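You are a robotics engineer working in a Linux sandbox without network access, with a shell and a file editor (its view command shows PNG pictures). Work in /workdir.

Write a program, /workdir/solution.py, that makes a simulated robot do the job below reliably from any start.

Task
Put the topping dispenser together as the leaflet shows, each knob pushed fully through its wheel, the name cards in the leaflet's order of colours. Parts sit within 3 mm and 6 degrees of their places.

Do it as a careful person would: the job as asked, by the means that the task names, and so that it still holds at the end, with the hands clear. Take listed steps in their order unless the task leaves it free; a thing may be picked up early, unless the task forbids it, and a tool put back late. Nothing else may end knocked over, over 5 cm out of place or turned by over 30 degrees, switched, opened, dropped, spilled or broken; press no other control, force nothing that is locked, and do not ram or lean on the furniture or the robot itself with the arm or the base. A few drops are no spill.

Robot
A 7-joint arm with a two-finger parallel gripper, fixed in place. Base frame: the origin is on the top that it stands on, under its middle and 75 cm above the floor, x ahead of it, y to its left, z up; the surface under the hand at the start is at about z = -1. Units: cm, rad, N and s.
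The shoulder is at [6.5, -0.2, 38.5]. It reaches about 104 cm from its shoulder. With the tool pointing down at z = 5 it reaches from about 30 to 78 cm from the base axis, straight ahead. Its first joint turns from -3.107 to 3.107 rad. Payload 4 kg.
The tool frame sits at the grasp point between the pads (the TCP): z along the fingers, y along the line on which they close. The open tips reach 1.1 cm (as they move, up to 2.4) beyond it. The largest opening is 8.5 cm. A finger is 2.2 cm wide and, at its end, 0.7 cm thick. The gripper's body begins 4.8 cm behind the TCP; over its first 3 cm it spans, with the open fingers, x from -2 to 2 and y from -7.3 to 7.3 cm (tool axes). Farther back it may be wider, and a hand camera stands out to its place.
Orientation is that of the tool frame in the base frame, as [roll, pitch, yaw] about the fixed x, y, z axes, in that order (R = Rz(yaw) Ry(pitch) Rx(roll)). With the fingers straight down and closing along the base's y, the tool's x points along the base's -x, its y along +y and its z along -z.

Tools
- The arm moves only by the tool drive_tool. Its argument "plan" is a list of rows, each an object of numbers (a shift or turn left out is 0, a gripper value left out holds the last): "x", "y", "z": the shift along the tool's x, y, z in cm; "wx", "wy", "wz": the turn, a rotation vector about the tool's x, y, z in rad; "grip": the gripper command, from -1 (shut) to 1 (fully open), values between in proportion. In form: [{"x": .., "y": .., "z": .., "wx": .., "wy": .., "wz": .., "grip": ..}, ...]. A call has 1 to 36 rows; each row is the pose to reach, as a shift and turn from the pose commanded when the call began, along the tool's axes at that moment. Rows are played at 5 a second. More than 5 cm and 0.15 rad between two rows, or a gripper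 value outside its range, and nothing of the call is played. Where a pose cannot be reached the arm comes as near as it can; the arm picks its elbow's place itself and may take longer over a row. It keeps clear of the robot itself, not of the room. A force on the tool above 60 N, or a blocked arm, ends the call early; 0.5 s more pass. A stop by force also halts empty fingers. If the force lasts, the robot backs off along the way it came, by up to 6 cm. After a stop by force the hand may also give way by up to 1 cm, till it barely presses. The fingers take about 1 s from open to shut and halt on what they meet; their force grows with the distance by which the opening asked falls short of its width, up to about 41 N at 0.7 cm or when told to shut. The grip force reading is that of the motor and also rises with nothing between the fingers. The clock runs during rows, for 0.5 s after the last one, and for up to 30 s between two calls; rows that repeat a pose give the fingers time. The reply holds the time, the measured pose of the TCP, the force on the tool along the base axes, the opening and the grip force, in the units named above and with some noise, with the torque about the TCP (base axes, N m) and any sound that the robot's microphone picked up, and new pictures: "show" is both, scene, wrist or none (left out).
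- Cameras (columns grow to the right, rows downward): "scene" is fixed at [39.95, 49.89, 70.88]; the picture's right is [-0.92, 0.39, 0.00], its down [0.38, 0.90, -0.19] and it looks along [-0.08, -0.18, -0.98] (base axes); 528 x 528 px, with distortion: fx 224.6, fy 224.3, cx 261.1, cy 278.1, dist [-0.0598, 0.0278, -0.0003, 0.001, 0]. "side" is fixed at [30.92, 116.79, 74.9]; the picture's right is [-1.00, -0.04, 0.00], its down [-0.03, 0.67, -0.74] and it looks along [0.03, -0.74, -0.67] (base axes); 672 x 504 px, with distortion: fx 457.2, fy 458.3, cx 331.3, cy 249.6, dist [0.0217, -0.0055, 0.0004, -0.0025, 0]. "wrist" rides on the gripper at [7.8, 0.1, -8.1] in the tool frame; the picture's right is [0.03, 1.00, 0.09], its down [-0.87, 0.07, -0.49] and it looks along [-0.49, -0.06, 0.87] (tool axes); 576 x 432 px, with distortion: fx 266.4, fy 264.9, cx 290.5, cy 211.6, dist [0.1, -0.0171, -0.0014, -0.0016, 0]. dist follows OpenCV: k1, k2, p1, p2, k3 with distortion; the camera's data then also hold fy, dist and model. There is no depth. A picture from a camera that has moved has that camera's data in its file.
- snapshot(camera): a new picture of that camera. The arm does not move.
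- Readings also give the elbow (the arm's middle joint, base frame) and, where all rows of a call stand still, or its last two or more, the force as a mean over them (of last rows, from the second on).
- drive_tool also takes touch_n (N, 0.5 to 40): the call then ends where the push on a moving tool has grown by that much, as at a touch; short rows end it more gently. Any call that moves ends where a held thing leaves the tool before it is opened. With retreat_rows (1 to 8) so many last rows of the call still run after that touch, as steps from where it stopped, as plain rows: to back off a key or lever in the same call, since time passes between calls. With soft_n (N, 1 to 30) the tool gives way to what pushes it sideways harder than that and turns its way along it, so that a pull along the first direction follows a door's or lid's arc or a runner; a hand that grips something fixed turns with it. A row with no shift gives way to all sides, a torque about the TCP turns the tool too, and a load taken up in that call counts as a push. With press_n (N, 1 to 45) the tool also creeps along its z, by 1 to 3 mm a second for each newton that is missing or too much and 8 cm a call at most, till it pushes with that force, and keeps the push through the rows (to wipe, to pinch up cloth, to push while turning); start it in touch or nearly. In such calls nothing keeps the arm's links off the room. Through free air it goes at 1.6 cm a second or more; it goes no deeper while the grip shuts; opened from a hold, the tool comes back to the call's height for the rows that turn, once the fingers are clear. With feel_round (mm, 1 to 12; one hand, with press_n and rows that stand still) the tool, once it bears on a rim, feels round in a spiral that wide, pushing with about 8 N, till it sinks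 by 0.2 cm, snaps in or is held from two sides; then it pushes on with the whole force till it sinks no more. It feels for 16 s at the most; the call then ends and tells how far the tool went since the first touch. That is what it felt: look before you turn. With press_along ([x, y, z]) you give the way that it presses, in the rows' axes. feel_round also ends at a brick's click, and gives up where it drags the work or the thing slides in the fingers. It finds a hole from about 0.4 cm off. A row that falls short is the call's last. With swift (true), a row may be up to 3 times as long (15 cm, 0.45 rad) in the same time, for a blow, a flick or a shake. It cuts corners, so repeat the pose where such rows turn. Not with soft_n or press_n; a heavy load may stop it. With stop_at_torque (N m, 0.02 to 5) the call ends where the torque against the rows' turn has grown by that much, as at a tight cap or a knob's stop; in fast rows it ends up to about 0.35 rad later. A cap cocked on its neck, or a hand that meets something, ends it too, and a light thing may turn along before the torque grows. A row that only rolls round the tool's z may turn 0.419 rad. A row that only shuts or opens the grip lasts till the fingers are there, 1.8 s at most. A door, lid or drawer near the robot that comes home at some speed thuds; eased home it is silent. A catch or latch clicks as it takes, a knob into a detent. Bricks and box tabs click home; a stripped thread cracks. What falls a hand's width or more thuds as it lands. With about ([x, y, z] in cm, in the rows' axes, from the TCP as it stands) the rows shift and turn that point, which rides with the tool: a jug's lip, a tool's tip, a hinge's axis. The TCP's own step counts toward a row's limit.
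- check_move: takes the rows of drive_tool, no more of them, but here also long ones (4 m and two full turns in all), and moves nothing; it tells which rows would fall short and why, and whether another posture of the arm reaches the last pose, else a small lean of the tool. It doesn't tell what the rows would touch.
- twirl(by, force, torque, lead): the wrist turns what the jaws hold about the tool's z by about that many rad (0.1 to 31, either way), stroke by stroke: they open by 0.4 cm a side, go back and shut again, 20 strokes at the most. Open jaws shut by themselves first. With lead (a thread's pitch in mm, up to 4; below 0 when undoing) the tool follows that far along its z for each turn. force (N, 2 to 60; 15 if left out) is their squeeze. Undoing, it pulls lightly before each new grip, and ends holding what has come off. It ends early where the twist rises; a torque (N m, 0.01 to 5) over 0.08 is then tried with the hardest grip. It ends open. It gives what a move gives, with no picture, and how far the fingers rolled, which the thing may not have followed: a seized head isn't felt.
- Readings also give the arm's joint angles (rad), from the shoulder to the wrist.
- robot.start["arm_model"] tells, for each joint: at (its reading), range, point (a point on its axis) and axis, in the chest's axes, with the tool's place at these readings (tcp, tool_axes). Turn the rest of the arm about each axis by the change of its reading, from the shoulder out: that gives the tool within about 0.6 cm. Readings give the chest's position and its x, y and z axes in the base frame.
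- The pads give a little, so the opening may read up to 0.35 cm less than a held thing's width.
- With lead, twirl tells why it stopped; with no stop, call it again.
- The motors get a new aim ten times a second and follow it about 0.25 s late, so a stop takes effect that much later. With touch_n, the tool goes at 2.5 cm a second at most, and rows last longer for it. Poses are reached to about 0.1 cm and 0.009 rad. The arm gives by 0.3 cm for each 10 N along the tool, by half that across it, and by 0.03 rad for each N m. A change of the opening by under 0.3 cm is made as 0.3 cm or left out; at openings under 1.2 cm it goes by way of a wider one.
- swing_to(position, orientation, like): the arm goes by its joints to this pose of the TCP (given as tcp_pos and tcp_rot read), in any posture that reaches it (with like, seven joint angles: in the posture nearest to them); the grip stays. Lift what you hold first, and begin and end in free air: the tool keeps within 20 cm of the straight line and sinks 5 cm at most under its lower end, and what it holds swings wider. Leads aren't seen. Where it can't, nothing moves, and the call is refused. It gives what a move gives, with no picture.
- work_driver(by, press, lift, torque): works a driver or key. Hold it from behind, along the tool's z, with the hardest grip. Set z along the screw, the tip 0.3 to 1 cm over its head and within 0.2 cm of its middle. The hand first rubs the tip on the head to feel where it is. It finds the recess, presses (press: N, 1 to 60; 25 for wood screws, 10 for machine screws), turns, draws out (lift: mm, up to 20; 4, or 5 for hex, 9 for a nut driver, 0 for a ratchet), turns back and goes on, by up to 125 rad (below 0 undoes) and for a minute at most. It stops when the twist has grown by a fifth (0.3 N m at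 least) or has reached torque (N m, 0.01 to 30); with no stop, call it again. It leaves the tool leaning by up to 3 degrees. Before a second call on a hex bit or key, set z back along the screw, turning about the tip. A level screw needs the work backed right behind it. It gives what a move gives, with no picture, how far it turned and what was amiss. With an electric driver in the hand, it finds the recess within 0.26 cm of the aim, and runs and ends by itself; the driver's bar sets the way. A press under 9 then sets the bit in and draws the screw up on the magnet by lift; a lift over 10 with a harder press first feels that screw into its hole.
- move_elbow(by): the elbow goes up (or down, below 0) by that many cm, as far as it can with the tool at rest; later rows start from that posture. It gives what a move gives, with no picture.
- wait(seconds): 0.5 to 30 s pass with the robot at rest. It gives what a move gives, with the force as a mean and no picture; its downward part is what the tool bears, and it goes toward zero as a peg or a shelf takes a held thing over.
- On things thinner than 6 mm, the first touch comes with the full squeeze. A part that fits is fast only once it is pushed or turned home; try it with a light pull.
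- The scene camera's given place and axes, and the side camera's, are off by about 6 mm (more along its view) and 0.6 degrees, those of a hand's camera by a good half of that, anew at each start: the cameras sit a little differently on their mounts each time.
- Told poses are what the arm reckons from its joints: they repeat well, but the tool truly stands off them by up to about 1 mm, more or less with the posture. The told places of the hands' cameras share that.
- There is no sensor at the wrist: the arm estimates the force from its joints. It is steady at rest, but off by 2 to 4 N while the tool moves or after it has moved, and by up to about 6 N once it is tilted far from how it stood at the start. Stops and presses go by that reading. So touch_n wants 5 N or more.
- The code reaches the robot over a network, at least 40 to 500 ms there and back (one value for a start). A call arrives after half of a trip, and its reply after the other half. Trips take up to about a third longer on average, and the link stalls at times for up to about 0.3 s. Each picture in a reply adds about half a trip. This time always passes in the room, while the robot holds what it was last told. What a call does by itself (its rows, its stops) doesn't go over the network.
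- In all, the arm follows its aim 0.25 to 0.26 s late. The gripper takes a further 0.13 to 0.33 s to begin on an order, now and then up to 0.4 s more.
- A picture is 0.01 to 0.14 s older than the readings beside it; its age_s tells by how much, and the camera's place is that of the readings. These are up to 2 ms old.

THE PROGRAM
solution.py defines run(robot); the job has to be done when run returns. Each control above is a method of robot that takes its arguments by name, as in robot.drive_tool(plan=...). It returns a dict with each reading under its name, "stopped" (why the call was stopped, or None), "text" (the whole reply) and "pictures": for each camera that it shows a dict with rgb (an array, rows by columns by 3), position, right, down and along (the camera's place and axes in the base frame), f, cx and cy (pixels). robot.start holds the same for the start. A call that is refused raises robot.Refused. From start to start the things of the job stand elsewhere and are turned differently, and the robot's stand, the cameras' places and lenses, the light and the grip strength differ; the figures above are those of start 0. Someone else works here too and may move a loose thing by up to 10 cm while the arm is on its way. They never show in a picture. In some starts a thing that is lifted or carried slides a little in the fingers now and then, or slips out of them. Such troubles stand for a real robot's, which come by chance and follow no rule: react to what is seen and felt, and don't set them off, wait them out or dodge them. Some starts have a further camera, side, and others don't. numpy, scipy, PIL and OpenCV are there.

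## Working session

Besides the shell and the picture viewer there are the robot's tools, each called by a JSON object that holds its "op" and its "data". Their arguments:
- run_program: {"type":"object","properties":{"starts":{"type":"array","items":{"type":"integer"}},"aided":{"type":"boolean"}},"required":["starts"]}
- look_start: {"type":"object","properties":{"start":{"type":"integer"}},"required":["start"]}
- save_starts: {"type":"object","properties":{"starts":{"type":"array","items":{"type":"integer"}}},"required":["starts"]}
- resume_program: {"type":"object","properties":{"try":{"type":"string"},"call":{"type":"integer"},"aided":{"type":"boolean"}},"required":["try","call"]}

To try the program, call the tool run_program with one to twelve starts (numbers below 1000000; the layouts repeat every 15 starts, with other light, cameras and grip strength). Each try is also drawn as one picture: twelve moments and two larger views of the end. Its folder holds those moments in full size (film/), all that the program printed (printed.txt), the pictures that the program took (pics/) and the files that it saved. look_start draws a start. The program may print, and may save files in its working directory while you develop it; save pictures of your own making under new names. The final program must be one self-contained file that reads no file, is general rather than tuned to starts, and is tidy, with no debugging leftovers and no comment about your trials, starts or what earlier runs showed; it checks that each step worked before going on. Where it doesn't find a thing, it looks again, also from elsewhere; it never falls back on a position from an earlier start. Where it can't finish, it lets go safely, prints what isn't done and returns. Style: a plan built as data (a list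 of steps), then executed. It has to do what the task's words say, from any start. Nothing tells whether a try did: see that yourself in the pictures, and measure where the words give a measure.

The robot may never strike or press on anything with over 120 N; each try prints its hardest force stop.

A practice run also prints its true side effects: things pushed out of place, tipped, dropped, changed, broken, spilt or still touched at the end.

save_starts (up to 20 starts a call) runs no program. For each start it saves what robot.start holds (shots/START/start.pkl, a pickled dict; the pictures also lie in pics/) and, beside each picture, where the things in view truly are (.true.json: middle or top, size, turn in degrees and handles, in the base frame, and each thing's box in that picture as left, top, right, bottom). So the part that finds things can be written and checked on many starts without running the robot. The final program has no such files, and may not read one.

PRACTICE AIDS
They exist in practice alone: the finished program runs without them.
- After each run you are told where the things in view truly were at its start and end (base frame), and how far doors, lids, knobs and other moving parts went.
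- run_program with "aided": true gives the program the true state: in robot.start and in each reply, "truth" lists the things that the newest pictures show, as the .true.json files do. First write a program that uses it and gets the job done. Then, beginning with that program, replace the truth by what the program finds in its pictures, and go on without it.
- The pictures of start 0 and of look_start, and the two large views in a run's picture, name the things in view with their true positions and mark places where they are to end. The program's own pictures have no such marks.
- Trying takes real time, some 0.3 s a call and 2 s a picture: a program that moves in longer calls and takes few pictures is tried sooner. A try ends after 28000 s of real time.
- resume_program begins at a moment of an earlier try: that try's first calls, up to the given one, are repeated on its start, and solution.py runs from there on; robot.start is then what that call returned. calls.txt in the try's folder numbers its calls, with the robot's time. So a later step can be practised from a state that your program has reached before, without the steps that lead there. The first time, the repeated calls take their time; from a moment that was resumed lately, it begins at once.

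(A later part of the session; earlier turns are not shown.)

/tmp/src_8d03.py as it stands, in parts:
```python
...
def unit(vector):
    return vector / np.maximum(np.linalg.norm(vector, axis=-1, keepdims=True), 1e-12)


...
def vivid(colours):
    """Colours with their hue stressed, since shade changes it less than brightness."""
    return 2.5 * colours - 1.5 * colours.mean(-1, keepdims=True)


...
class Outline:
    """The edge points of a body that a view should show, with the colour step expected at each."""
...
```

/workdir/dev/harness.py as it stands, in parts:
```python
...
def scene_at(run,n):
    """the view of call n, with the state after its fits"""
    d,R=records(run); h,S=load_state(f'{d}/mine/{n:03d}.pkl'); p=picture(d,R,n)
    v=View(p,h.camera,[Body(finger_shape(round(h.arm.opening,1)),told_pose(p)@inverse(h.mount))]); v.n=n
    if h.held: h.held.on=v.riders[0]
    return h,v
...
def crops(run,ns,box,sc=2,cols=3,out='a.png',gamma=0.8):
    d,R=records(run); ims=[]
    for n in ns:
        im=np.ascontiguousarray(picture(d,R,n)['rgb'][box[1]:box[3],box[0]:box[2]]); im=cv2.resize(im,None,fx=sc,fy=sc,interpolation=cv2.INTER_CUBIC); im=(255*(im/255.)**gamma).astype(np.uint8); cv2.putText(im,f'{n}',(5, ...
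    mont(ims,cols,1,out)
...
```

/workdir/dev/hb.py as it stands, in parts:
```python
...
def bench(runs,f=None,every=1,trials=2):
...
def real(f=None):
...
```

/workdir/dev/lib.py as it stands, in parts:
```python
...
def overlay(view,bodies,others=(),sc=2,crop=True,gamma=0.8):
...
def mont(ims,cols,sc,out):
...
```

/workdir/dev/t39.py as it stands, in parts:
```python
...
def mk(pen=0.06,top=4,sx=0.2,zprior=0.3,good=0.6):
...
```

```bash
cd /workdir; cat src/k_job.py src/l_run.py
```

```text
# ----------------------------------------------------------------------------------------------
# Fitting one part
# ----------------------------------------------------------------------------------------------

@dataclass(frozen=True)
class Step:
    kind: Kind
    bay: int
    needs: tuple = ()  # the kinds that have to be in its bay before it

    def __str__(self):
        return f"{self.kind.name} ({('middle', 'right', 'left')[self.bay]})"


PROBES = sorted(itertools.product((0, 1, -1, 2, -2), (0, 1, -1)), key=lambda probe: probe[0] ** 2 + 2 * probe[1] ** 2)
STROKES = np.tile([1, 2, 3, 2, 1, 0, -1, -2, -3, -2, -1, 0], 2) / 3


class Fitter:
    def __init__(self, hand):
        self.hand, self.arm, self.bench = hand, hand.arm, hand.bench

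    def advance(self, step):
        """Does the next thing that a step needs. True once its part is seen in its place."""
        kind, part = step.kind, self.bench.fitted(step.kind, step.bay)
        if part is None:
            if not self.bench.loose(kind):
                raise Trouble("it wasn't found")
            chooser = Chooser(self.bench, self.bench.loose(kind))
            transfer = chooser.transfer(self.target(step)) or chooser.detour(self.target(step))
            part = transfer.part
            self.grip(part, transfer.grasp)
            self.lift()
            if not transfer.target.final:
                self.lay_down(transfer.target.pose @ transfer.twin)
                return False
            self.bring(step, transfer.twin)
            (self.work_in if kind.twist else self.insert)(step, transfer.twin)
            self.let_go(step)
        elif kind.twist:
            self.push_on(step, part)
        if kind.pushes:
            self.push_home(step, part)
        if self.sits(step, part):
            return True
        if not (kind.twist or kind.pushes):
            self.release(part)
        raise Trouble("it doesn't sit in its place")

    def target(self, step):
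        seat = self.bench.seat(step.kind, step.bay)
        return Target(seat @ frame(step.kind.short), seat[:3, :3] @ step.kind.way_in)

    def tool_for(self, step, twin, standoff=None):
        """The tool pose that has the held part at its target, or free of its host by a standoff."""
        target = self.target(step)
        offset = 0 if standoff is None else target.offset(standoff)
        return moved(target.pose @ twin @ inverse(self.hand.held.pose), offset)

    @staticmethod
    def release(part):
        part.ride(None)
        part.bay = None

    # Seeing

    def see_held(self, view):
        """Finds how the held part sits between the fingers: much as before, or slid."""
        part, before, outcomes = self.hand.held, self.hand.held.pose, []
        sinking = unit(-view.riders[0].pose[2, :3] * (1, 0, 1))
        for slide, cm, degrees in ((0, 0.015, 2), (0.2, 0.3, 4), (0.7, 0.3, 4), (0.3, 0.3, 14)):
            part.pose = moved(before, slide * sinking)
            belief = Belief(part, (0.12, 0.03, cm), (0.4, degrees, 0.4), shift(z=1))
            seek([view], belief, self.bench.parts, 24 if slide else 10)
            outcomes.append((fit([(view, part)], [belief], self.bench.parts) - 0.06 * bool(slide), part.pose))
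            if outcomes[0][0] > 0.55 and apart(inverse(before), inverse(outcomes[0][1]))[0] < 0.1:
                break
        agreement, part.pose = max(outcomes, key=lambda outcome: outcome[0])
        if agreement < 0.3:
            part.pose = before
            raise Trouble("it can't be made out between the fingers")
        return agreement

    def see_stand(self, views):
        bench, stand, before = self.bench, self.bench.stand, self.bench.stand.pose
        stand.pose = frame((*before[:2, 3], bench.table)) @ turn(Z, heading(before))
        belief = Belief(stand, (0.2, 0.2, 0.01), (0.05, 0.05, 0.7))
        seek(views, belief, bench.parts)
        agreement = fit([(view, stand) for view in views], [belief], bench.parts)
        if agreement < 0.35:
            stand.pose = before
            if sum(len(Outline(view, stand, bench.parts).points) for view in views) > 100:
                raise Trouble("the stand isn't where it was")
        return agreement

    def see_host(self, views, step):
        """Finds the stand, and the part on it that takes the step's."""
        agreement, host = self.see_stand(views), self.bench.host(step.kind, step.bay)
        if host is not self.bench.stand:
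            self.bench.snug(host)
            belief = Belief(host, (0.1, 0.1, 0.01), (0.15, 0.15, 1.5))
            seek(views, belief, self.bench.parts, 8)
            agreement = fit([(view, host) for view in views], [belief], self.bench.parts)
            if agreement < self.bench.SURE:
                host.pose = belief.pose
        return agreement

    def see_both(self, step):
        view = self.hand.look()
        self.see_held(view)
        return self.see_host([view], step)

    def measure(self, step, part, views):
        """How well a part that was put in shows, and its shift and turn off its seat."""
        bench, outcomes = self.bench, []
        self.see_host(views, step)
        seated = inverse(bench.stand.pose) @ bench.seat(step.kind, step.bay) @ bench.off_seat(part)[1]
        start = part.pose if step.kind.twist else seated
        for short, cm, degrees in ((0, 0.08, 1), (0.4, 0.25, 4), (0.9, 0.3, 5)):
            part.pose = moved(start, short * unit(np.array(step.kind.way_in, float)))
            belief = Belief(part, (cm, cm, cm / 2), degrees, part.pose @ frame(part.shape.middle))
            seek(views, belief, bench.parts)
            outcomes.append((fit([(view, part) for view in views], [belief], bench.parts) - 0.04 * bool(short), part.pose))
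        agreement, part.pose = max(outcomes, key=lambda outcome: outcome[0])
        return agreement, bench.off_seat(part)[0]

    def sits(self, step, part):
        """Whether a part is seen in its place, from two sides at least."""
        views, poses, start = [self.hand.look()], [self.arm.pose], part.pose
        for side in (0, 1, -1):
            direction = self.bench.stand.pose[:3, :3] @ (side + 0.9 * bool(step.kind.twist and not side), 1, -0.8)
            part.pose = start
            views.append(self.hand.look_at(part.middle, 22, unlike(poses, direction)))
            poses.append(self.arm.pose)
            agreement, off = self.measure(step, part, views)
            leaning = np.linalg.norm(off[3:] * (1, step.kind not in (WHEEL, KNOB), 1))
            if (agreement > 0.4 and off[:3] @ unit(np.array(step.kind.way_in, float)) < 0.22
                    and np.linalg.norm(off[:3]) < 0.35 and leaning < 4.5 * DEG):
                return True
        return False

    # Taking and letting go

    def grip(self, part, grasp):
        arm, hand, bench = self.arm, self.hand, self.bench
        arm.set_opening(grasp.opening)
        planned = part.place @ grasp.pose
        hand.go(backed(planned))
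        agreement = bench.settle(part, [hand.look()], 0.015)
        tool = part.place @ grasp.pose
        cm, rad = apart(planned, tool)
        bench.parts.remove(part)
        if agreement < bench.SURE or cm > 0.7 or rad > 0.15:
            raise Trouble("it isn't where it was")
        if arm.follow([backed(tool, HOVER - 1.5), tool], touch_n=9):
            arm.close_on(grasp.width, part.kind.squeeze)
        if not arm.holding:
            self.withdraw(grasp.opening)
            raise Trouble("the fingers didn't close on it")
        part.pose, hand.held = inverse(nudged(grasp.pose, difference(tool, arm.pose) * (1, 0, 1, 0, 1, 0))), part

    def lift(self):
        self.arm.follow([moved(self.arm.aim, LIFT * Z)], 0.8, rest=1)
        self.see_held(self.hand.look())

    def withdraw(self, opening):
        self.arm.set_opening(opening)
        self.arm.follow([backed(self.arm.aim, cm) for cm in (1, 2.5, HOVER)], 2.5, rest=1)

    def let_go(self, step=None):
        """Leaves the held part where it is: on the table, or as the part of a step."""
        part, self.hand.held = self.hand.held, None
        part.pose, part.on = self.arm.pose @ part.pose, None
        self.bench.parts.append(part)
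        if step:
            part.ride(self.bench.stand)
            part.bay = step.bay
        self.withdraw(self.arm.opening + 0.35 if step and step.kind.twist else release_opening(self.arm.opening))

    def lay_down(self, pose):
        tool = pose @ inverse(self.hand.held.pose)
        self.hand.go(moved(tool, STANDOFF * Z))
        with contextlib.suppress(Trouble):
            self.see_held(self.hand.look())
        tool = pose @ inverse(self.hand.held.pose)
        self.arm.follow([moved(tool, Z), tool], 0.4, touch_n=8)
        self.let_go()

    def put_aside(self):
        """Lays the held part on a free place of the table, the usual way up if that can be done."""
        part, room = self.hand.held, self.bench.room()
        for rest in part.kind.rests:
            for target in table_places(self.bench, part.kind, rest):
                for twin in sorted(part.kind.twins, key=lambda twin: tilt(rest @ twin @ inverse(part.pose))):
                    tool, offset = target.pose @ twin @ inverse(part.pose), target.offset(STANDOFF)
                    if effort(tool, offset) < math.inf and crowding(tool, offset, self.arm.opening + 1, room) < math.inf:
                        return self.lay_down(target.pose @ twin)
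        raise Trouble("there is no place to lay it down")

    # Putting in

    def bring(self, step, twin):
        """Carries the held part to just before its place, and lines it up there by sight."""
        hand, arm = self.hand, self.arm
        hand.go(self.tool_for(step, twin, STANDOFF), lambda: self.see_stand([hand.look()]))
        for _ in range(3):
            self.see_both(step)
            tool = self.tool_for(step, twin, step.kind.standoff)
            cm, rad = apart(arm.pose, tool)
            if cm < 0.15 and rad < 0.02:
                break
            if effort(tool, 0) == math.inf or self.bench.room().hand_gap(tool, arm.opening) < -0.1:
                raise Trouble("it has slid too far in the fingers")
            arm.follow([self.tool_for(step, twin, STANDOFF), tool], rest=1, touch_n=9)

    def insert(self, step, twin):
        """Leads the part in; where it meets a rim, it looks again and tries a little to one side."""
        arm, inward = self.arm, -unit(self.target(step).way_out)
        aside = unit(np.cross(inward, arm.pose[:3, 0]))
        for probe in 1.3 * step.kind.play * np.array(PROBES) @ (np.cross(inward, aside), aside):
            entry, end = (moved(self.tool_for(step, twin, standoff), probe) for standoff in (0.4, None))
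            arm.follow([entry], 1, rest=1)
            arm.follow([end], 0.2, touch_n=8)
            if apart(arm.pose, end)[0] < 0.3:
                return
            arm.follow([entry, self.tool_for(step, twin, step.kind.standoff)], 0.5, rest=1)
            self.see_both(step)
        raise Trouble("it didn't go in")

    def work_in(self, step, twin):
        """Sets a knob's tip into the hole, sees that the chute hasn't given way to it, and drives it home."""
        for _ in range(3):
            before = self.target(step).pose
            self.arm.follow([self.tool_for(step, twin, -0.45)], 0.15, rest=1)
            if self.see_both(step) > self.bench.SURE and apart(before, self.target(step).pose)[0] < 0.2:
                return self.drive_home(step, twin)
            self.arm.follow([self.tool_for(step, twin, 0.8)], 0.15, rest=1)
            self.see_both(step)
            self.arm.follow([self.tool_for(step, twin, 0.5)], rest=1)
        raise Trouble("its tip didn't find the hole")

    def drive_home(self, step, twin):
        """Pushes a knob through its tight holes, turning it to and fro so that a light push is enough.

        The arm's give tells the push. The knob bears down in proportion, or the push would tip the chute.
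        """
        def tool(depth, angle, down=0.0):
            return seat @ shift(0, depth, -down) @ turn(Y, angle) @ grasp

        def reached():
            return difference(seat, self.arm.pose @ inverse(grasp))[1]

        seat, grasp = self.bench.seat(KNOB, step.bay), twin @ inverse(self.hand.held.pose)
        depth, give, stalls = reached(), 0.0, 0
        while stalls < 6:
            most = 0.6 + 0.06 * stalls + clamp(-depth, 0, 0.25)
            aims = depth + np.linspace(give, min(give + 0.5, most), len(STROKES))
            self.arm.follow([tool(aim, stroke * KNOB.twist, 0.05 + 0.45 * give) for aim, stroke in zip(aims, STROKES)])
            gain, depth = reached() - depth, reached()
            give = aims[-1] - depth
            self.note_push(depth, give)
            stalls += gain < 0.06
            if depth > 0.6 or gain < 0.06 and give > 0.45 and depth > -0.05:
                break
        self.line_up_wheel(step, lambda angle: tool(depth + 0.05, angle))

    def note_push(self, depth, give):
        pass

    def line_up_wheel(self, step, tool):
        """Turns the held knob till two vanes of its wheel stand equally high again."""
        wheel, angle = self.bench.fitted(WHEEL, step.bay), 0.0
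        for _ in range(4):
            self.arm.follow([tool(angle)], 0.2, rest=1)
            view = self.hand.look()
            with contextlib.suppress(Trouble):
                self.see_host([view], step)
            seat = self.bench.seat(WHEEL, step.bay)
            wheel.pose = inverse(self.bench.stand.pose) @ seat
            belief = Belief(wheel, (0.02, 0.1, 0.02), (0.5, 10, 0.5))
            seek([view], belief, self.bench.parts, 20)
            agreement = fit([(view, wheel)], [belief], self.bench.parts)
            off = difference(seat, wheel.place)[4]
            self.note_push(agreement, off / DEG)
            if agreement < self.bench.SURE or abs(off) < 2.5 * DEG:
                break
            angle = clamp(angle - off, -KNOB.twist, KNOB.twist)
        self.arm.follow([tool(angle - clamp(angle, -4 * DEG, 4 * DEG))])

    def push_on(self, step, knob):
        """Takes hold of a knob that is part way in, and drives it further."""
        self.release(knob)
        target = Target(knob.place, self.target(step).way_out)
        transfer = Chooser(self.bench, [knob]).transfer(target)
        if transfer is None:
            raise Trouble("it can't be taken hold of again")
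        twin = min(KNOB.twins, key=lambda twin: apart(self.target(step).pose @ twin, knob.place)[1])
        self.grip(knob, transfer.grasp)
        self.drive_home(step, twin)
        self.let_go(step)

    def push_home(self, step, part):
        """Pushes a part the rest of the way with the shut fingers."""
        arm, room, seat = self.arm, self.bench.room(part), self.bench.seat(step.kind, step.bay)
        arm.set_opening(0)
        back = seat[:3, 1] * (step.kind.short[1] - 1.0)
        poke = min(step.kind.pushes, key=lambda poke: effort(seat @ poke, back) + crowding(seat @ poke, back, 0, room)
                   + 0.05 * np.abs(joints_for(seat @ poke) - arm.joints).max())
        self.hand.go(backed(moved(seat @ poke, back), 3))
        self.see_stand([self.hand.look()])
        seat = self.bench.seat(step.kind, step.bay)
        arm.follow([moved(seat @ poke, back)], touch_n=9)
        arm.follow([seat @ shift(y=0.08) @ poke], 0.25, touch_n=9)
        part.pose = inverse(self.bench.stand.pose) @ seat @ shift(y=difference(seat, arm.pose @ inverse(poke))[1])
        clear = moved(arm.pose, -seat[:3, 1])
        arm.follow([clear, backed(clear, 5)], 2.5, rest=1)

# ----------------------------------------------------------------------------------------------
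# The job
# ----------------------------------------------------------------------------------------------

TRIES = 8


def make_plan(colours):
    """The leaflet's steps, in its order."""
    stack = (CHUTE, WHEEL, KNOB, HOPPER, LID)
    return ([Step(CATCHER, 0)] + [Step(kind, bay, stack[:k]) for k, kind in enumerate(stack) for bay in BAYS]
            + [Step(CARDS[colour], bay) for bay, colour in zip(BAYS, colours)])


class Job:
    def __init__(self, robot):
        self.bench = Bench()
        self.hand = Hand(robot, self.bench)
        self.survey, self.fitter = Survey(self.hand), Fitter(self.hand)

    def carry_out(self, step):
        """Works at a step till it is seen to be done. Returns None, or why it isn't."""
        if not all(self.bench.fitted(kind, step.bay) for kind in step.needs):
            return "an earlier part is missing"
        reason = "it couldn't be taken the right way"
        for _ in range(TRIES):
            try:
                self.empty_hand()
                if self.fitter.advance(step):
                    return None
            except Trouble as trouble:
                reason = str(trouble)
                self.recover()
                if not (self.bench.loose(step.kind) or self.bench.fitted(step.kind, step.bay) or self.hand.held):
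                    break
        return reason

    def empty_hand(self):
        if self.hand.arm.holding:
            self.fitter.put_aside()
        self.hand.held = None

    def recover(self):
        """Frees the hand and sees how things stand where the trouble was."""
        spot = self.hand.arm.pose[:3, 3]
        for _ in range(2):
            with contextlib.suppress(Trouble):
                self.empty_hand()
                return self.survey.look_again(spot)

    def finish(self):
        """Leaves the hand empty and high above everything."""
        with contextlib.suppress(Trouble):
            self.empty_hand()
            pose = self.hand.arm.pose
            self.hand.go(within_reach(moved(pose, Z * max(36 - pose[2, 3], 0))))


def run(robot):
    job = Job(robot)
    try:
        job.survey.take_stock()
        plan = make_plan(job.survey.read_colours())
    except Trouble as trouble:
        plan = []
        print(f"Nothing is done: {trouble}.")
    for step in plan:
        reason = job.carry_out(step)
        if reason:
            print(f"Not done: {step}: {reason}.")
    job.finish()
```

```bash
cd /workdir; cat dev/mk.py dev/harness.py dev/res.py dev/lib.py dev/ed.py dev/lg.sh dev/ln.sh; nproc; free -g
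```

```text
"""mk.py [kinds to skip,..|survey] : instrumented full run"""
import sys
skip=sys.argv[1].split(',') if len(sys.argv)>1 else []
open('/workdir/solution.py','w').write(f'''import sys
sys.path.insert(0,'/workdir/dev')
from harness import *
def run(robot):
  r=Proxy(robot); r.colours=None; instrument(r); skip={skip}; f=Job.carry_out
  if skip: Job.carry_out=lambda s,st: None if st.kind.name.split()[-1] in skip else f(s,st)
  if 'knob' in skip:
    mp=lib.make_plan; import harness
    lib.make_plan=harness.make_plan=lambda c:[Step(s.kind,s.bay,s.needs[:2]) for s in mp(c)]
  if 'survey' in skip: lib.make_plan=lambda c:[]
  try: lib.run(r)
  except Exception as e:
    r.say(traceback.format_exc()); print(repr(e))
''')
from lib import *
import lib,traceback,time
R=None
def fmt(d): return ' '.join(f'{x:.2f}' for x in d[:3])+' / '+' '.join(f'{x/DEG:.1f}' for x in d[3:])
def name(t): return getattr(getattr(t,'kind',None),'name',type(t).__name__)
def save_state(h,tag,**extra):
    B=h.bench
    pickle.dump(dict(parts=[(p.kind.name,p.pose,p.bay,p.on is not None) for p in B.parts],table=B.table,spots=B.spots,cam=h.camera.pose,mount=h.mount,grip=h.arm.grip,
        reply={k:v for k,v in h.arm.reply.items() if k!='pictures'},held=h.held and (h.held.kind.name,h.held.pose),**extra),open(f'mine/{tag}.pkl','wb'))
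def load_state(f,robot=None):
    S=pickle.load(open(f,'rb')); B=Bench(); B.parts=[Part(KINDS[n],p) for n,p,_,_ in S['parts']]; B.table=S['table']; B.spots=S.get('spots',[])
    B.stand=(B.of(STAND)+[None])[0]
    for p,(_,_,bay,on) in zip(B.parts,S['parts']): p.bay=bay; p.on=B.stand if on else None
    h=Hand.__new__(Hand); h.bench=B; h.camera=Camera(); h.camera.pose=S['cam']; h.mount=S['mount']; h.held=S['held'] and Part(KINDS[S['held'][0]],S['held'][1])
    h.arm=Arm.__new__(Arm); h.arm.robot=robot; h.arm.grip=S['grip']; h.arm.holding=False; h.arm.note(dict(S['reply'],stopped=None))
    h.arm.holding=bool(h.held)
    return h,S
def instrument(r):
    def wrap(cls,m,after):
        f=getattr(cls,m)
        def g(self,*a,**k):
            post=after(self,*a)
            try: out=f(self,*a,**k)
            except Trouble as t:
                if not getattr(t,'said',0):
                    r.say('TROUBLE in',m,str(t)); t.said=1
                if m=='advance': print(f'[{r.n}] {a[0]}: {t}')
                raise
            if callable(post): post(out)
            return out
        setattr(cls,m,g)
    def keep():
        if os.path.exists(f'mine/{r.n:03d}.png'): save_state(r.hand,f'{r.n:03d}')
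    def held(s,v,*a):
        p=s.hand.held.pose
        return lambda o:(r.say('  held',o and round(o,2),fmt(difference(inverse(s.hand.held.pose),inverse(p)))),keep())
    def stand(s,v):
        a=s.bench.stand.pose
        return lambda o:(r.say('  stand',round(o,2),fmt(difference(a,s.bench.stand.pose))),keep())
    def host(s,v,step):
        h=s.bench.host(step.kind,step.bay); b=h.pose
        if h is not s.bench.stand: return lambda o:(r.say('  host',round(o,2),fmt(difference(b,h.pose))),keep())
    def settle(s,part,views,*a):
        p=part.pose
        if part in s.parts: return lambda o:(r.say('  settle',part.kind.name,round(o,2),fmt(difference(p,part.pose))),keep())
    wrap(Fitter,'see_held',held); wrap(Fitter,'see_host',host); wrap(Fitter,'see_stand',stand); wrap(Bench,'settle',settle)
    wrap(Fitter,'measure',lambda s,step,*a:lambda o:(r.say('  measure',step,round(o[0],2),fmt(o[1])),keep()))
    wrap(Fitter,'grip',lambda s,p,g:r.say(' take',p.kind.name,p.place[:3,3].round(1),'tilt',round(tilt(p.place@g.pose)/DEG),'w',g.width))
    def ins(s,step,twin,*a):
        tool=s.tool_for(step,twin); r.say(' insert tilt',round(tilt(tool)/DEG),tool[:3,3].round(2)); seat=s.bench.seat(step.kind,step.bay); n=r.n
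        return lambda o:r.say(' inserted',step,'probes',(r.n-n+2)//4,((s.arm.pose[:3,3]-tool[:3,3])@seat[:3,:3]).round(2))
    wrap(Fitter,'insert',ins); wrap(Fitter,'lay_down',lambda s,p:r.say(' lay_down',p[:3,3].round(1)))
    wrap(Fitter,'note_push',lambda s,a,b:r.say(f'  push {a:.2f} {b:.2f}',np.round(np.array(s.arm.reply['force'])@s.bench.stand.pose[:3,:3],0)))
    wrap(Bench,'search',lambda s,k,*a:lambda o:r.say(' search',k.name,[(p.middle.round(0).tolist(),np.round(getattr(p,'merit',0),2).tolist()) for p in o],f'cpu {time.process_time():.0f}'))
    for c,m in ((Hand,'go'),(Hand,'look_at'),(Fitter,'advance'),(Fitter,'put_aside')): wrap(c,m,lambda *a:None)
    wrap(Survey,'look_again',lambda s,p:(r.say(' look_again',p.round(1)),save_state(s.hand,f'again{r.n}',n=r.n,colours=r.colours)))
    wrap(Survey,'read_colours',lambda s:lambda o:(setattr(r,'colours',o),r.say(o)))
    def step(s,st):
        k=make_plan(r.colours).index(st); r.say('STEP',k,st,time.strftime('%H:%M:%S')); save_state(s.hand,f'step{k}',colours=r.colours,n=r.n)
    wrap(Job,'carry_out',step); wrap(Job,'finish',lambda s:(r.say('FINISH'),save_state(s.hand,'step19',colours=r.colours,n=r.n)))
    wrap(Hand,'look',lambda s:lambda o:(setattr(r,'hand',s),keep()))
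def job_from(h):
    j=Job.__new__(Job); j.bench,j.hand,j.survey,j.fitter=h.bench,h,Survey(h),Fitter(h); return j
def scene_at(run,n):
    """the view of call n, with the state after its fits"""
    d,R=records(run); h,S=load_state(f'{d}/mine/{n:03d}.pkl'); p=picture(d,R,n)
    v=View(p,h.camera,[Body(finger_shape(round(h.arm.opening,1)),told_pose(p)@inverse(h.mount))]); v.n=n
    if h.held: h.held.on=v.riders[0]
    return h,v
def show(run,ns,cols=3,sc=0.9,out='a.png',zoom=1,raw=False):
    ims=[]
    for n in ns:
        r=run
        if isinstance(n,tuple): r,n=n
        h,v=scene_at(r,n); P=h.bench.parts+[h.held]*bool(h.held)
        im=overlay(v,[] if raw else [p for p in P if p.kind not in (ROBOT,LEAFLET)],P,sc=zoom,crop=False)
        if zoom>1:
            c=np.int32(v.project(apply(v.riders[0].pose,(0,0,4)))*zoom); x,y=np.clip(c-(288,216),0,np.array(im.shape[1::-1])-(576,432)); im=np.ascontiguousarray(im[y:y+432,x:x+576])
        cv2.putText(im,f'{r} {n}',(5,20),0,0.6,(255,0,255),2); ims.append(im)
    mont(ims,cols,sc,out)
def crops(run,ns,box,sc=2,cols=3,out='a.png',gamma=0.8):
    d,R=records(run); ims=[]
    for n in ns:
        im=np.ascontiguousarray(picture(d,R,n)['rgb'][box[1]:box[3],box[0]:box[2]]); im=cv2.resize(im,None,fx=sc,fy=sc,interpolation=cv2.INTER_CUBIC); im=(255*(im/255.)**gamma).astype(np.uint8); cv2.putText(im,f'{n}',(5,20),0,0.6,(255,0,255),2); ims.append(im)
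    mont(ims,cols,1,out)
def wire(v,pieces,pose=np.eye(4),im=None,col=(255,0,255),gamma=0.6):
    if im is None: im=np.ascontiguousarray((255*(v.rgb/255.)**gamma).astype(np.uint8))
    for pc in pieces:
        for a,b in pc.edges():
            q=v.project(apply(pose,np.linspace(a,b,40))); ok=v.shows(q,-50)
            for i in range(39):
                if ok[i] and ok[i+1]: cv2.line(im,tuple(np.int32(q[i]+.5)),tuple(np.int32(q[i+1]+.5)),col,1)
    return im
import sys,pickle
run,k=sys.argv[1],int(sys.argv[2]); end=int(sys.argv[3]) if len(sys.argv)>3 else 99; tag=sys.argv[4] if len(sys.argv)>4 else f'step{k}'
n=pickle.load(open(f'/workdir/runs/{run}/mine/{tag}.pkl','rb'))['n']; print('call',n)
open('/workdir/solution.py','w').write(f'''import sys
sys.path.insert(0,'/workdir/dev')
from harness import *
def run(robot):
  r=Proxy(robot,{n}); h,S=load_state('/workdir/runs/{run}/mine/{tag}.pkl',r); r.hand=h; instrument(r); j=job_from(h); r.colours=S['colours']
  try:
    if {'again' in tag}: j.recover()
    for step in make_plan(r.colours)[{k}:{end}]:
        why=j.carry_out(step)
        if why: print('NOT DONE',step,why)
    j.finish()
  except Exception as e:
    r.say(traceback.format_exc()); print(repr(e))
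''')
import os
for _k in ("OMP_NUM_THREADS","OPENBLAS_NUM_THREADS"): os.environ[_k]="1"
import glob,pickle,json,sys,os
from PIL import Image
_src=''.join(open(f).read() for f in sorted(glob.glob('/workdir/src/*.py')))
import hashlib
_f=f'/tmp/src_{hashlib.md5(_src.encode()).hexdigest()[:4]}.py'; open(_f,'w').write(_src)
exec(compile(_src,_f,'exec'))
np.set_printoptions(precision=3,suppress=True,linewidth=170)
def tool_of(o): return frame(o['tcp_pos'],Rotation.from_euler('xyz',o['tcp_rot']).as_matrix())
def pkv(run,n,cam):
    f=glob.glob(f'/workdir/runs/{run}*/m_{n:02d}_*.pkl')[0]
    o=pickle.load(open(f,'rb'))
    v=View(list(o['pictures'].values())[0],cam,[Body(Shape(fingers(o['gripper_width']),0.25),tool_of(o))]); v.o=o; v.name=f.split('/')[-1]
    return v
def overlay(view,bodies,others=(),sc=2,crop=True,gamma=0.8):
    im=cv2.resize(view.rgb,None,fx=sc,fy=sc,interpolation=cv2.INTER_CUBIC); im=(255*(im/255.)**gamma).astype(np.uint8)
    allp=[]
    for b in bodies:
        o=Outline(view,b,others,most=2000)
        if not len(o.points): continue
        o.search(2.5); r=o.residuals()[0]; px=o.locate()[1]; allp.append(px)
        for p,s,m in zip(px,o.strength,r):
            col=(255,0,0) if s==0 else (0,255,0) if abs(m)<0.7 else (255,255,0)
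            q=(p+0.5)*sc-0.5
            cv2.circle(im,(int(round(q[0])),int(round(q[1]))),1,col,-1)
    if crop and allp:
        a=np.vstack(allp); lo=np.maximum(a.min(0)-25,0)*sc; hi=(a.max(0)+25)*sc
        im=im[int(lo[1]):int(hi[1]),int(lo[0]):int(hi[0])]
    return np.ascontiguousarray(im)
def mont(ims,cols,sc,out):
    ims=[cv2.resize(i,None,fx=sc,fy=sc,interpolation=cv2.INTER_CUBIC if sc>1 else cv2.INTER_AREA) if sc!=1 else i for i in ims]
    rows=[ims[i:i+cols] for i in range(0,len(ims),cols)]
    W=np.zeros((sum(max(i.shape[0] for i in r) for r in rows),max(sum(i.shape[1] for i in r) for r in rows),3),np.uint8); y=0
    for r in rows:
        x=0
        for i in r: W[y:y+i.shape[0],x:x+i.shape[1]]=i; x+=i.shape[1]
        y+=max(i.shape[0] for i in r)
    Image.fromarray(W).save('/workdir/v/'+out)
def plane(v,pose,ax,at,ur,vr,s=40,grid=1.0,gamma=0.7):
    """view rectified on the plane axis ax = at of pose; first other axis to the right, second upward"""
    a=np.arange(ur[0],ur[1],1/s);b=np.arange(vr[1],vr[0],-1/s)
    A,B=np.meshgrid(a,b); P=np.insert(np.stack([A,B],-1),ax,at,axis=-1)
    uv=v.project(apply(pose,P)).astype(np.float32)
    im=cv2.remap(v.rgb,uv[...,0],uv[...,1],cv2.INTER_CUBIC); im=(255*(im/255.)**gamma).astype(np.uint8)
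    xs=np.arange(np.ceil(ur[0]/grid)*grid,ur[1],grid); ys=np.arange(np.ceil(vr[0]/grid)*grid,vr[1],grid)
    for x in xs:
        for y in ys:
            cv2.drawMarker(im,(int(round((x-ur[0])*s)),int(round((vr[1]-y)*s))),(255,0,255) if abs(x)<1e-6 or abs(y)<1e-6 else (255,255,0),cv2.MARKER_CROSS,5,1)
        cv2.putText(im,f'{x:g}',(int((x-ur[0])*s)-4,12),0,0.4,(255,0,0),1)
    for y in ys: cv2.putText(im,f'{y:g}',(1,int((vr[1]-y)*s)+4),0,0.4,(255,0,0),1)
    return im
def edge_report(sight,others=(),reach=4,minn=6):
    """per straight edge: the 2-dof offset that the views ask for"""
    G={}
    for v,b in sight:
        o=Outline(v,b,others,most=5000)
        if not len(o.points): continue
        o.search(reach); r,J,_=o.residuals()
        for p,t,s,m,j in zip(o.points,o.tangents,o.strength,r,J):
            if s<0.3: continue
            t=t*np.sign(t[np.abs(t).argmax()]); base=p-t*(p@t)
            G.setdefault((tuple(t.round(2)+0.),tuple(base.round(2)+0.)),[]).append((m,*j[:3]))
    for k,L in sorted(G.items()):
        if len(L)<minn: continue
        L=np.array(L); w=np.ones(len(L))
        for _ in range(6):
            N=L[:,1:].T@(L[:,1:]*w[:,None])+np.eye(3)*4; d=np.linalg.solve(N,L[:,1:].T@(L[:,0]*w)); w=1/(1+((L[:,0]-L[:,1:]@d)/0.5)**2)
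        print(np.array(k[0]),np.array(k[1]),'n',len(L),'->',(np.array(k[1])+d).round(2),'sd',np.sqrt(np.diag(np.linalg.inv(N))).round(2))
def rest(x,y,z,yaw): return shift(x,y,z)@turn(Z,yaw*DEG)
def truth(s):
    T={}
    for f in glob.glob(f'/workdir/shots/{s%15}/pics/*.true.json'):
        for t in json.load(open(f))['things']: T[(t['name'],tuple(t['centre']))]=t
    return list(T.values())
def true_stand(s):
    t=[t for t in truth(s) if 'stand' in t['name']][0]
    return rest(t['centre'][0],t['centre'][1],t['foot_top_z'][0],t['yaw'])@shift(0,1.3,0)

KINDS={k.name:k for k in [STAND,TRAY,LEAFLET,CATCHER,CHUTE,WHEEL,KNOB,HOPPER,LID,ROBOT,*CARDS.values()]}
class Proxy:
    """records the calls"""
    def __init__(s,robot,n=0): s.r=robot; s.start=robot.start; s.Refused=robot.Refused; s.n=n; s.log=open('log.txt','w',buffering=1); s.rec=open('rec.pkl','wb'); s.dump('start',{},robot.start); s.t=0
    def dump(s,name,kw,o):
        if 'wrist' in o.get('pictures',{}): os.makedirs('mine',exist_ok=True); cv2.imwrite(f'mine/{s.n:03d}.png',np.asarray(o['pictures']['wrist']['rgb'],np.uint8)[...,::-1],[cv2.IMWRITE_PNG_COMPRESSION,1])
        o=dict(o); o['pictures']={c:{k:v for k,v in p.items() if k!='rgb'} for c,p in o.get('pictures',{}).items()}
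        pickle.dump((s.n,name,kw,o),s.rec); s.rec.flush()
    def say(s,*a): print(f'[{s.n} {s.t:.0f}s]',*a,file=s.log)
    def __getattr__(s,name):
        def call(**kw):
            o=getattr(s.r,name)(**kw); s.n+=1; s.dump(name,kw,o); s.t=o.get('time',s.t)
            if name!='snapshot':
                s.say('   ',name,len(kw.get('plan',[])),{k:v for k,v in kw.items() if k!='plan'} or '',np.round(o['tcp_pos'],2),'F',o['force'],'w',o['gripper_width'],o['grip_force'],o['stopped'] or '')
            return o
        return call
def records(run):
    d=glob.glob(f'/workdir/runs/{run}*')[0]; f=open(d+'/rec.pkl','rb'); R={}
    while True:
        try: n,name,kw,o=pickle.load(f)
        except EOFError: return d,R
        R[n]=(name,kw,o)
def picture(d,R,n):
    p=dict(R[n][2]['pictures']['wrist']); p['rgb']=np.array(Image.open(f'{d}/mine/{n:03d}.png').convert('RGB')); return p
def all_views(run,cam,mount=None):
    d,R=records(run); V={}; w=8.5
    if mount is None: mount=inverse(tool_of(R[0][2]))@told_pose(R[0][2]['pictures']['wrist'])
    for n,(name,kw,o) in R.items():
        w=o.get('gripper_width',w)
        if name=='snapshot':
            p=picture(d,R,n); V[n]=View(p,cam,[Body(finger_shape(round(w,1)),told_pose(p)@inverse(mount))]); V[n].n=n
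    return V
def calibrated(run):
    s=int(run.split('start')[1]); cam=Camera(); B=Bench(); V=all_views(run,cam); vs=list(V.values())[:22]
    B.stand=Part(STAND,true_stand(s)); B.parts.append(B.stand)
    bel=[Belief(B.stand,1.5,(0.02,0.02,3)),Belief(cam,(0.3,0.3,0.6),0.4)]
    for r in ((16,12,8,5),(8,4,2.5,2)): a=fit([(v,B.stand) for v in vs],bel,B.parts,r)
    B.level(); return s,cam,B,V
def true_parts(s,kind,table):
    z={'wheel':2.05,'knob':2.25,'card':0.4}.get(kind.name.split()[-1],0)
    return [Part(kind,rest(*t['centre'][:2],table+z,t['yaw'])) for t in truth(s) if t['name'].endswith(kind.name.split()[-1])]
def sub(f,a,b,n=1):
    f='/workdir/'+(f if '/' in f else 'src/'+f)
    s=open(f).read(); assert s.count(a)>=1,(f,a); assert n==0 or s.count(a)==1,(f,a,'many'); open(f,'w').write(s.replace(a,b))
#!/bin/bash
# lg.sh run from-pattern to-pattern
awk -v a="$2" -v b="${3:-ZZZZ}" '$0~a{p=1} $0~b{if(p)exit} p' /workdir/runs/$1/log.txt | grep -v "swing_to" | awk '!/drive_tool/ || /touch_n|press_n|soft_n|stopped|left/' | sed "s/the force on the tool changed by as much.*/TOUCH/; s/drive_tool//; s/{'touch_n': \([0-9]*\)}/t\1/; s/-0\.00/0/g; s/0\.00/0/g; s/-0\.0 /0 /g; s/ 0\.0 / 0 /g; s/  */ /g" | cut -c1-${W:-150}
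#!/bin/bash
# ln.sh run from to  (call numbers)
awk -v a="$2" -v b="$3" '{n=substr($1,2)+0} n>=a && n<=b' /workdir/runs/$1/log.txt | if [ -z "$ALL" ]; then grep -v "swing_to.*[0-9] *$" | awk '!/drive_tool/ || /touch_n|press_n|soft_n|stopped|left/'; else cat; fi | sed "s/{'position.*} //; s/the force on the tool changed by as much.*/TOUCH/; s/drive_tool//; s/{'touch_n': \([0-9]*\)}/t\1/; s/-0\.00/0/g; s/0\.00/0/g; s/-0\.0 /0 /g; s/ 0\.0 / 0 /g; s/ [0-9]*s\]//; s/  */ /g" | cut -c1-${W:-150}
2
               total        used        free      shared  buff/cache   available
Mem:               3           0           3           0           0           3
Swap:              0           0           0
```

```bash
cd /workdir; cat dev/hb.py dev/t39.py dev/t38.py dev/t35.py; ls runs | tail -12; du -sh runs; df -h . | tail -1
```

```text
"""benchmark of see_held"""
from harness import *
import re,collections
BAD={('031_start32',1043),('031_start32',1045),('031_start32',1047),('031_start35',439),('031_start35',441),('031_start35',443)}
def cases(runs):
    for d in sorted(sum([glob.glob(f'/workdir/runs/{a}*') for a in runs],[])):
        run=d.split('/')[-1]
        for l in open(d+'/log.txt'):
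            if ' take ' in l: ins=False; k=0
            if 'insert tilt' in l or 'push' in l: ins=True
            if ' held ' in l and 'thing' not in l and not ins:
                k+=1; n=int(l.split()[0][1:])
                if k in (2,3) and (run,n) not in BAD and not (run=='031_start32' and 360<n<890): yield run,n
def scene(run,n):
    h,v=scene_at(run,n); v.riders.append(h.held); return h,v
def bench(runs,f=None,every=1,trials=2):
    rng=np.random.default_rng(1); T=collections.defaultdict(list); t0=time.time()
    for run,n in list(cases(runs))[::every]:
        h,v=scene(run,n); p=h.held; ref=p.pose; F=Fitter(h); tool=v.riders[0].pose; sink=unit(-tool[2,:3]*(1,0,1))
        for t in range(trials+1):
            d=rng.uniform(0.15,0.9); pitch=rng.normal(0,9)*(t%2)+rng.normal(0,1); dx=rng.normal(0,0.1)
            if t==0: d,pitch,dx=0,rng.normal(0,0.5),rng.normal(0,0.02)
            p.pose=moved(shift(z=1.3)@turn(Y,pitch*DEG)@shift(z=-1.3)@ref,-d*sink+dx*X)
            try: (f or Fitter.see_held)(F,v)
            except Trouble: pass
            tip=(0,KNOB_TIP,0) if p.kind is KNOB else (0,0,0)
            e=tool[:3,:3]@(apply(p.pose,tip)-apply(ref,tip)); a=apart(p.pose,ref)[1]/DEG
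            T[p.kind.name.split()[-1],t>0].append(math.hypot(*e[:2])<0.12 and abs(e[2])<0.22 and a<3)
    print(' | '.join(f"{k} {sum(T[k,False])}/{len(T[k,False])} {sum(T[k,True])}/{len(T[k,True])}" for k in sorted({k for k,_ in T})),f'{time.time()-t0:.0f}s',flush=True)
def real(f=None):
    for run,n0,ns in (('031_start32',1038,(1043,1045,1047)),('031_start35',433,(439,441,443)),('031_start32',137,(142,)),('031_start36',223,(228,))):
        while not os.path.exists(f'/workdir/runs/{run}/mine/{n0:03d}.pkl'): n0+=1
        b=scene(run,n0)[0].held.pose
        for n in ns:
            h,v=scene(run,n); h.held.pose=b
            try: a=(f or Fitter.see_held)(Fitter(h),v)
            except Trouble: a=0
            c=shift(z=1.3); print(' ',run,n,round(a,2),fmt(difference(c,h.held.pose@inverse(b)@c)),'g',unit(-v.riders[0].pose[2,:3]).round(1))
from hb import *
def mk(pen=0.06,top=4,sx=0.2,zprior=0.3,good=0.6):
  def see_held(self,view):
    part,before,parts=self.hand.held,self.hand.held.pose,self.bench.parts
    down=unit(-view.riders[0].pose[2,:3]*(1,0,1)); pads=frame(1.3*Z,np.c_[np.cross(Y,down),Y,down])
    def bel(x,z,deg): return Belief(part,(x,0.03,z),(0.4,deg,0.4),pads)
    b=bel(0.08,0.015,2); seek([view],b,parts,10); out=[(fit([(view,part)],[b],parts),part.pose)]
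    if out[0][0]<good or apart(inverse(before),inverse(part.pose))[0]>0.08:
        G=[]
        for pitch,slide in itertools.product(range(-24,25,6),(0.1,0.7)):
            part.pose=pads@shift(z=slide)@turn(Y,pitch*DEG)@inverse(pads)@before
            G.append((seek([view],bel(sx,0.3,3),parts,24),part.pose))
        for _,pose in sorted(G,key=lambda g:-g[0])[:top]:
            part.pose=before; wide=bel(0.1,zprior,10); part.pose=pose
            seek([view],bel(0.1,0.15,2),parts,10)
            out.append((fit([(view,part)],[wide],parts)-pen,part.pose))
    a,part.pose=max(out,key=lambda o:o[0]); return a
  return see_held
if __name__=='__main__':
  if sys.argv[1]=='0': bench(['031'],every=2); real()
  else: bench(['031'],mk(),every=2); real(mk())
from harness import *
d,R=records('031_start37'); print(R[375][2]['stopped']); print(R[375][2]['text'][:600])
def dbg(run,state,ns,kind,where,mk):
    h,S=load_state(f'/workdir/runs/{run}/mine/{state}.pkl'); B=h.bench; V=all_views(run,h.camera); sv=Survey(h); sv.views=[v for n,v in V.items() if n in ns]
    reg=mk(sv); c=[]
    for spot,rest in itertools.product(reg.spots,reg.rests or kind.rests[:1]):
        body=Body(kind.shape,moved(rest,(*(spot-apply(rest,kind.shape.middle))[:2],B.table)))
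        for v in B.best_views(sv.views,apply(body.pose,kind.shape.middle),0.7*(reg.slide+kind.shape.radius),kind.glances):
            m=matches(v,body,distinct_yaws(kind,rest),reg.slide,B.parts,reg.ground); c+=[(s,p,v.n) for s,p in m]
            if np.abs(spot[:2]-where).max()<reg.slide+1: print('spot',spot,v.n)
    c.sort(key=lambda x:-x[0]); print(len(c),[round(x[0],2) for x in c[:30:3]])
    for k,(s,p,n) in enumerate(c):
        if np.linalg.norm(p[:2,3]-where)<2.5:
            P=Part(kind,p); near=B.best_views(sv.views,P.middle,kind.shape.radius,3)
            print(k,round(s,2),n,p[:3,3],round(p[2,2]),B.overlaps(P),[v.n for v in near],round(B.settle(P,near,reg.height,kind.lookalikes,reg.wobble),2))
    return [wire(v,[box(3,3,(0,0.01))],frame((*where,B.table))) for v in B.best_views(sv.views,np.array([*where,3]),6,3)]
a=dbg('031_start35','039',range(40),CHUTE,np.array([46.6,15.7]),lambda sv:sv.anywhere(CHUTE)[0])
b=dbg('031_start37','again241',range(242,250),HOPPER,np.array([17.9,-27.8]),lambda sv:squares(frame((16.7,-24.6,sv.bench.table)),12,12,6,**sv.fallen(HOPPER)))
mont(a+b,3,0.85,'a.png')
from harness import *
h,S=load_state('/workdir/runs/031_start36/mine/step15.pkl'); B=h.bench; F=Fitter(h); st=make_plan(S['colours'])[15]
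p,=B.loose(LID); print(p.place[:3,3],heading(p.place)/DEG)
C=Chooser(B,[p]); print(len(C.takes))
for g,_,e in C.takes[:40]:
    t=p.place@g.pose; print(round(tilt(t)/DEG),joints_for(t).round(2),round(e,2),C.crowding(p,t,LIFT*Z,g.opening),round(B.room(p).hand_gap(t,g.opening),2))
print(len(list(C.options(F.target(st)))))
best=sorted([(max(abs(joints_for(p.place@g.pose)[5])-1.97,joints_for(p.place@g.pose)[3]-2.49,abs(joints_for(p.place@g.pose)[4])-1.5),k) for k,g in enumerate(LID.grasps)])[:12]
for m,k in best: t=p.place@LID.grasps[k].pose; print(round(m,2),round(tilt(t)/DEG),joints_for(t).round(2),joints_for(backed(t)).round(2))
026_start7
027_start7
028_start7
029_start7
030_start0
030_start1
031_start32
031_start33
031_start34
031_start35
031_start36
031_start37
1.7G	runs
/dev/vda        252G  3.3G   78G   5% /
```

```bash
cd /workdir; dev/ln.sh 031_start32 1030 1075; cd dev; python -c "
from harness import *
crops('031_start32',[1038,1043,1047],(150,150,450,432),sc=2,cols=3)
"
```

```text
[1031 stand 0.76 0.01 -0.06 0 / 0 0 -0.0
[1031 measure orange card (left) 0.92 -0.01 0 0 / 0.1 -0.1 -0.0
[1031 STEP 17 purple card (middle) 10:39:12
[1031 take purple card [61.9 31.1 0.4] tilt 10 w 5.6
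[1034 settle purple card 0.9 -0.10 -0.04 0.01 / -0.1 0.1 0.2
[1035 3 t9 [62.12 30.8 4.33] F [-0.6, 0.1, 2.4] w 6.32 0 
[1038 held 0.76 0.02 0 0 / 0 -2.1 -0.0
[1041 stand 0.92 0.04 0.01 0 / 0 0 0.0
[1043 held 0.49 -0.34 0 0.01 / 0 4.9 -0.0
[1043 stand 0.81 -0.04 0.01 0.01 / 0 0 -0.0
[1044 3 t9 [40.32 8.78 12.17] F [0.0, 0.7, 1.4] w 5.59 17.6 
[1045 held 0.49 0.15 0 0.49 / 0 -0.1 0.0
[1045 stand 0.77 0.04 0 0 / 0 0 -0.0
[1046 3 t9 [40.27 8.84 12.67] F [-3.5, -0.2, 2.7] w 5.59 17.6 
[1047 held 0.49 0 0 0 / 0 0.5 0.0
[1047 stand 0.73 0.01 0.02 0 / 0 0 -0.0
[1047 insert tilt 13 [40.29 8.92 10.97]
[1049 9 t8 [40.28 8.93 11. ] F [-0.2, 0.3, 4.3] w 5.59 17.3 
[1049 inserted purple card (middle) probes 1 [-0. 0.01 0.03]
[1054 stand 0.79 -0.05 -0.02 0 / 0 0.0 -0.0
[1054 measure purple card (middle) 0.9 -0.03 0.03 0 / 0 -0.2 -0.0
[1054 STEP 18 teal card (right) 10:39:52
[1054 take teal card [57.3 24.9 0.3] tilt 19 w 5.6
[1057 settle teal card 0.88 -0.06 0.05 0 / 0.1 0 -0.3
[1058 3 t9 [57.59 24.7 4.14] F [-0.3, 0.2, 1.7] w 6.32 0 
[1061 held 0.79 -0.05 0.01 0 / 0 -0.6 -0.1
[1064 stand 0.86 0.05 -0.06 0 / 0 0 0.1
[1066 held 0.76 0 0 0 / 0 0.3 -0.0
[1066 stand 0.76 -0.05 0.07 0 / 0 0 -0.1
[1067 3 t9 [47.48 16.53 12.16] F [-0.3, -0.6, 3.5] w 5.59 17.5 
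[1068 held 0.64 0.01 0 0 / 0 -0.9 -0.0
[1068 stand 0.79 0.05 0.06 0 / 0 0 -0.1
[1068 insert tilt 19 [47.45 16.57 10.48]
[1070 8 t8 [47.41 16.64 10.53] F [-2.1, 3.2, 4.7] w 5.59 17.4 
[1070 inserted teal card (right) probes 1 [0.02 0.08 0.05]
[1075 stand 0.7 -0.03 -0.04 0 / 0 0 0.1
[1075 measure teal card (right) 0.94 0.04 0 0.01 / 0.1 -0.1 0.0
[1075 FINISH
```

```bash
cd /workdir/dev; python -c "
from harness import *
ims=[]
for n in (1038,1043,1047):
    h,v=scene_at('031_start32',n); v.riders.append(h.held)
    im=overlay(v,[h.held],h.bench.parts,sc=2,crop=False); ims.append(im[300:760,280:880])
for n in (1038,1043,1047):
    h,v=scene_at('031_start32',n)
    im=overlay(v,[],h.bench.parts,sc=2,crop=False); ims.append(im[300:760,280:880])
mont(ims,3,0.85,'a.png')
"
```

```text
(no output)
```

View /workdir/v/a.png

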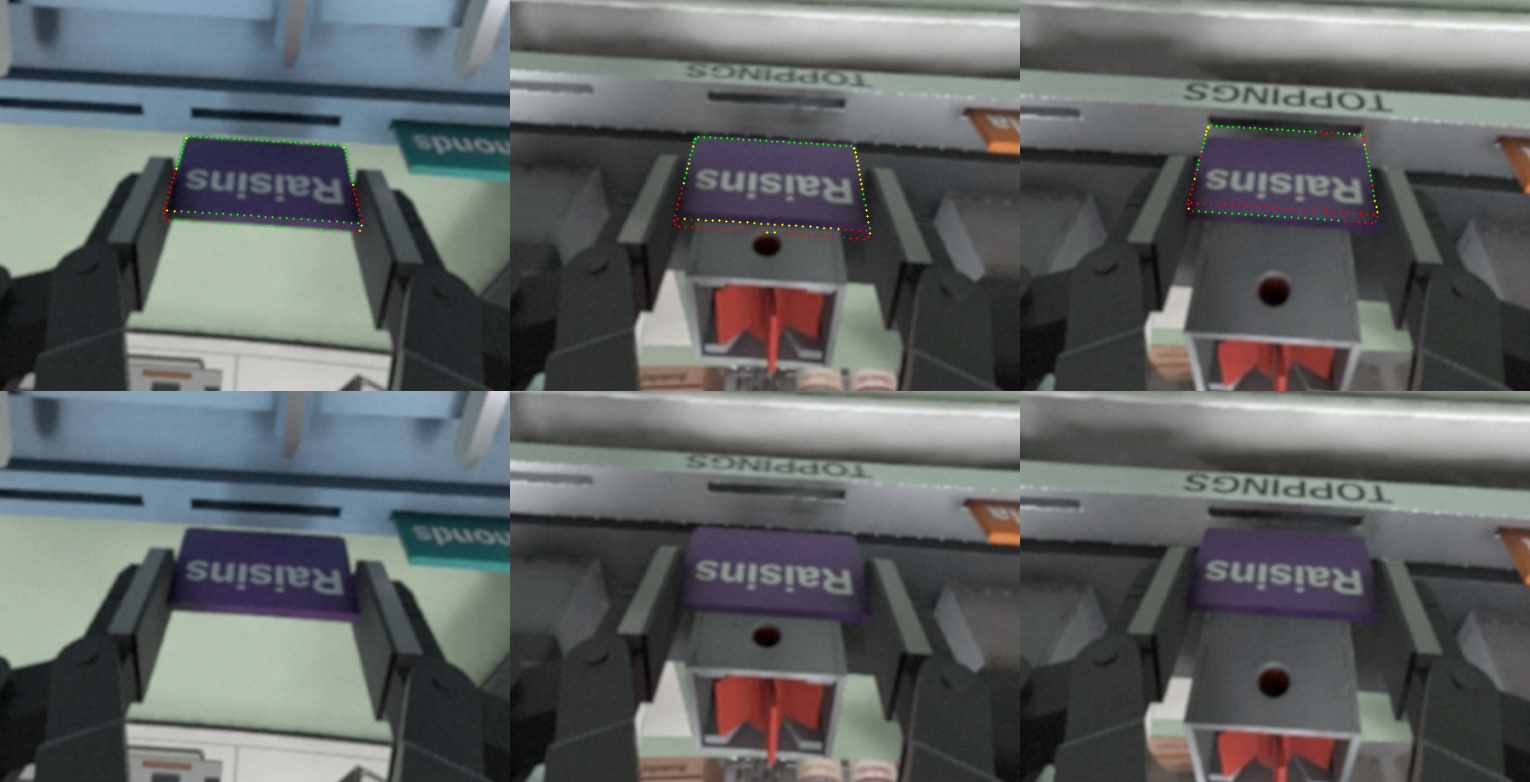

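```bash
cd /workdir/dev; cp -r ../src /tmp/src_bak3; cat > t40.py <<'E'
from t39 import *
k=int(sys.argv[1]); f0=Outline.__init__
def init(s,*a,**kw):
    f0(s,*a,**kw)
    for _ in range(k): s.step=unit(vivid(s.step))
Outline.__init__=init
bench(['031'],mk(),every=2); real(mk())
E
(python t40.py 1 > /tmp/o1 2>&1 &) ; python t40.py 2 > /tmp/o2 2>&1; sleep 5; cat /tmp/o1 /tmp/o2
```

```text
card 18/18 25/36 | catcher 6/6 8/12 | chute 18/18 36/36 | hopper 9/9 18/18 | lid 14/14 28/28 | wheel 19/19 36/38 67s
  031_start32 1043 0.45 -0.09 -0.00 -0.21 / -0.0 5.2 -0.0 g [0.1 0.  1. ]
  031_start32 1045 0.45 0.32 0.00 1.38 / -0.0 -8.6 0.0 g [0.2 0.  1. ]
  031_start32 1047 0.58 0.31 0.00 1.43 / -0.0 -5.7 0.0 g [0.2 0.  1. ]
  031_start35 439 0.43 -0.13 -0.02 0.07 / -0.3 15.0 0.4 g [0.3 0.  0.9]
  031_start35 441 0.42 -0.20 0.01 0.15 / -0.3 14.5 0.3 g [0.6 0.  0.8]
  031_start35 443 0.4 -0.19 0.02 0.13 / -0.3 14.8 0.3 g [0.6 0.  0.8]
  031_start32 142 0.71 0.27 0.00 0.24 / -0.0 -1.3 -0.0 g [0.5 0.  0.9]
  031_start36 228 0.63 -0.00 -0.00 0.67 / 0.3 -0.3 0.1 g [0. 0. 1.]
card 18/18 27/36 | catcher 6/6 8/12 | chute 18/18 36/36 | hopper 9/9 18/18 | lid 14/14 28/28 | wheel 19/19 37/38 71s
  031_start32 1043 0.35 0.00 -0.00 -0.00 / 0.0 -0.2 -0.0 g [0.1 0.  1. ]
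  031_start32 1045 0.41 0.31 0.00 1.36 / -0.0 -9.1 0.0 g [0.2 0.  1. ]
  031_start32 1047 0.52 0.32 0.00 1.42 / -0.0 -5.7 0.0 g [0.2 0.  1. ]
  031_start35 439 0.43 -0.13 -0.02 0.06 / -0.3 15.0 0.4 g [0.3 0.  0.9]
  031_start35 441 0.46 -0.21 -0.01 -0.14 / 0.2 11.5 -0.2 g [0.6 0.  0.8]
  031_start35 443 0.41 -0.19 0.02 0.14 / -0.3 14.8 0.3 g [0.6 0.  0.8]
  031_start32 142 0.69 0.27 0.00 0.24 / -0.0 -1.3 -0.0 g [0.5 0.  0.9]
  031_start36 228 0.57 -0.00 -0.01 0.67 / 0.3 -0.3 0.2 g [0. 0. 1.]
```

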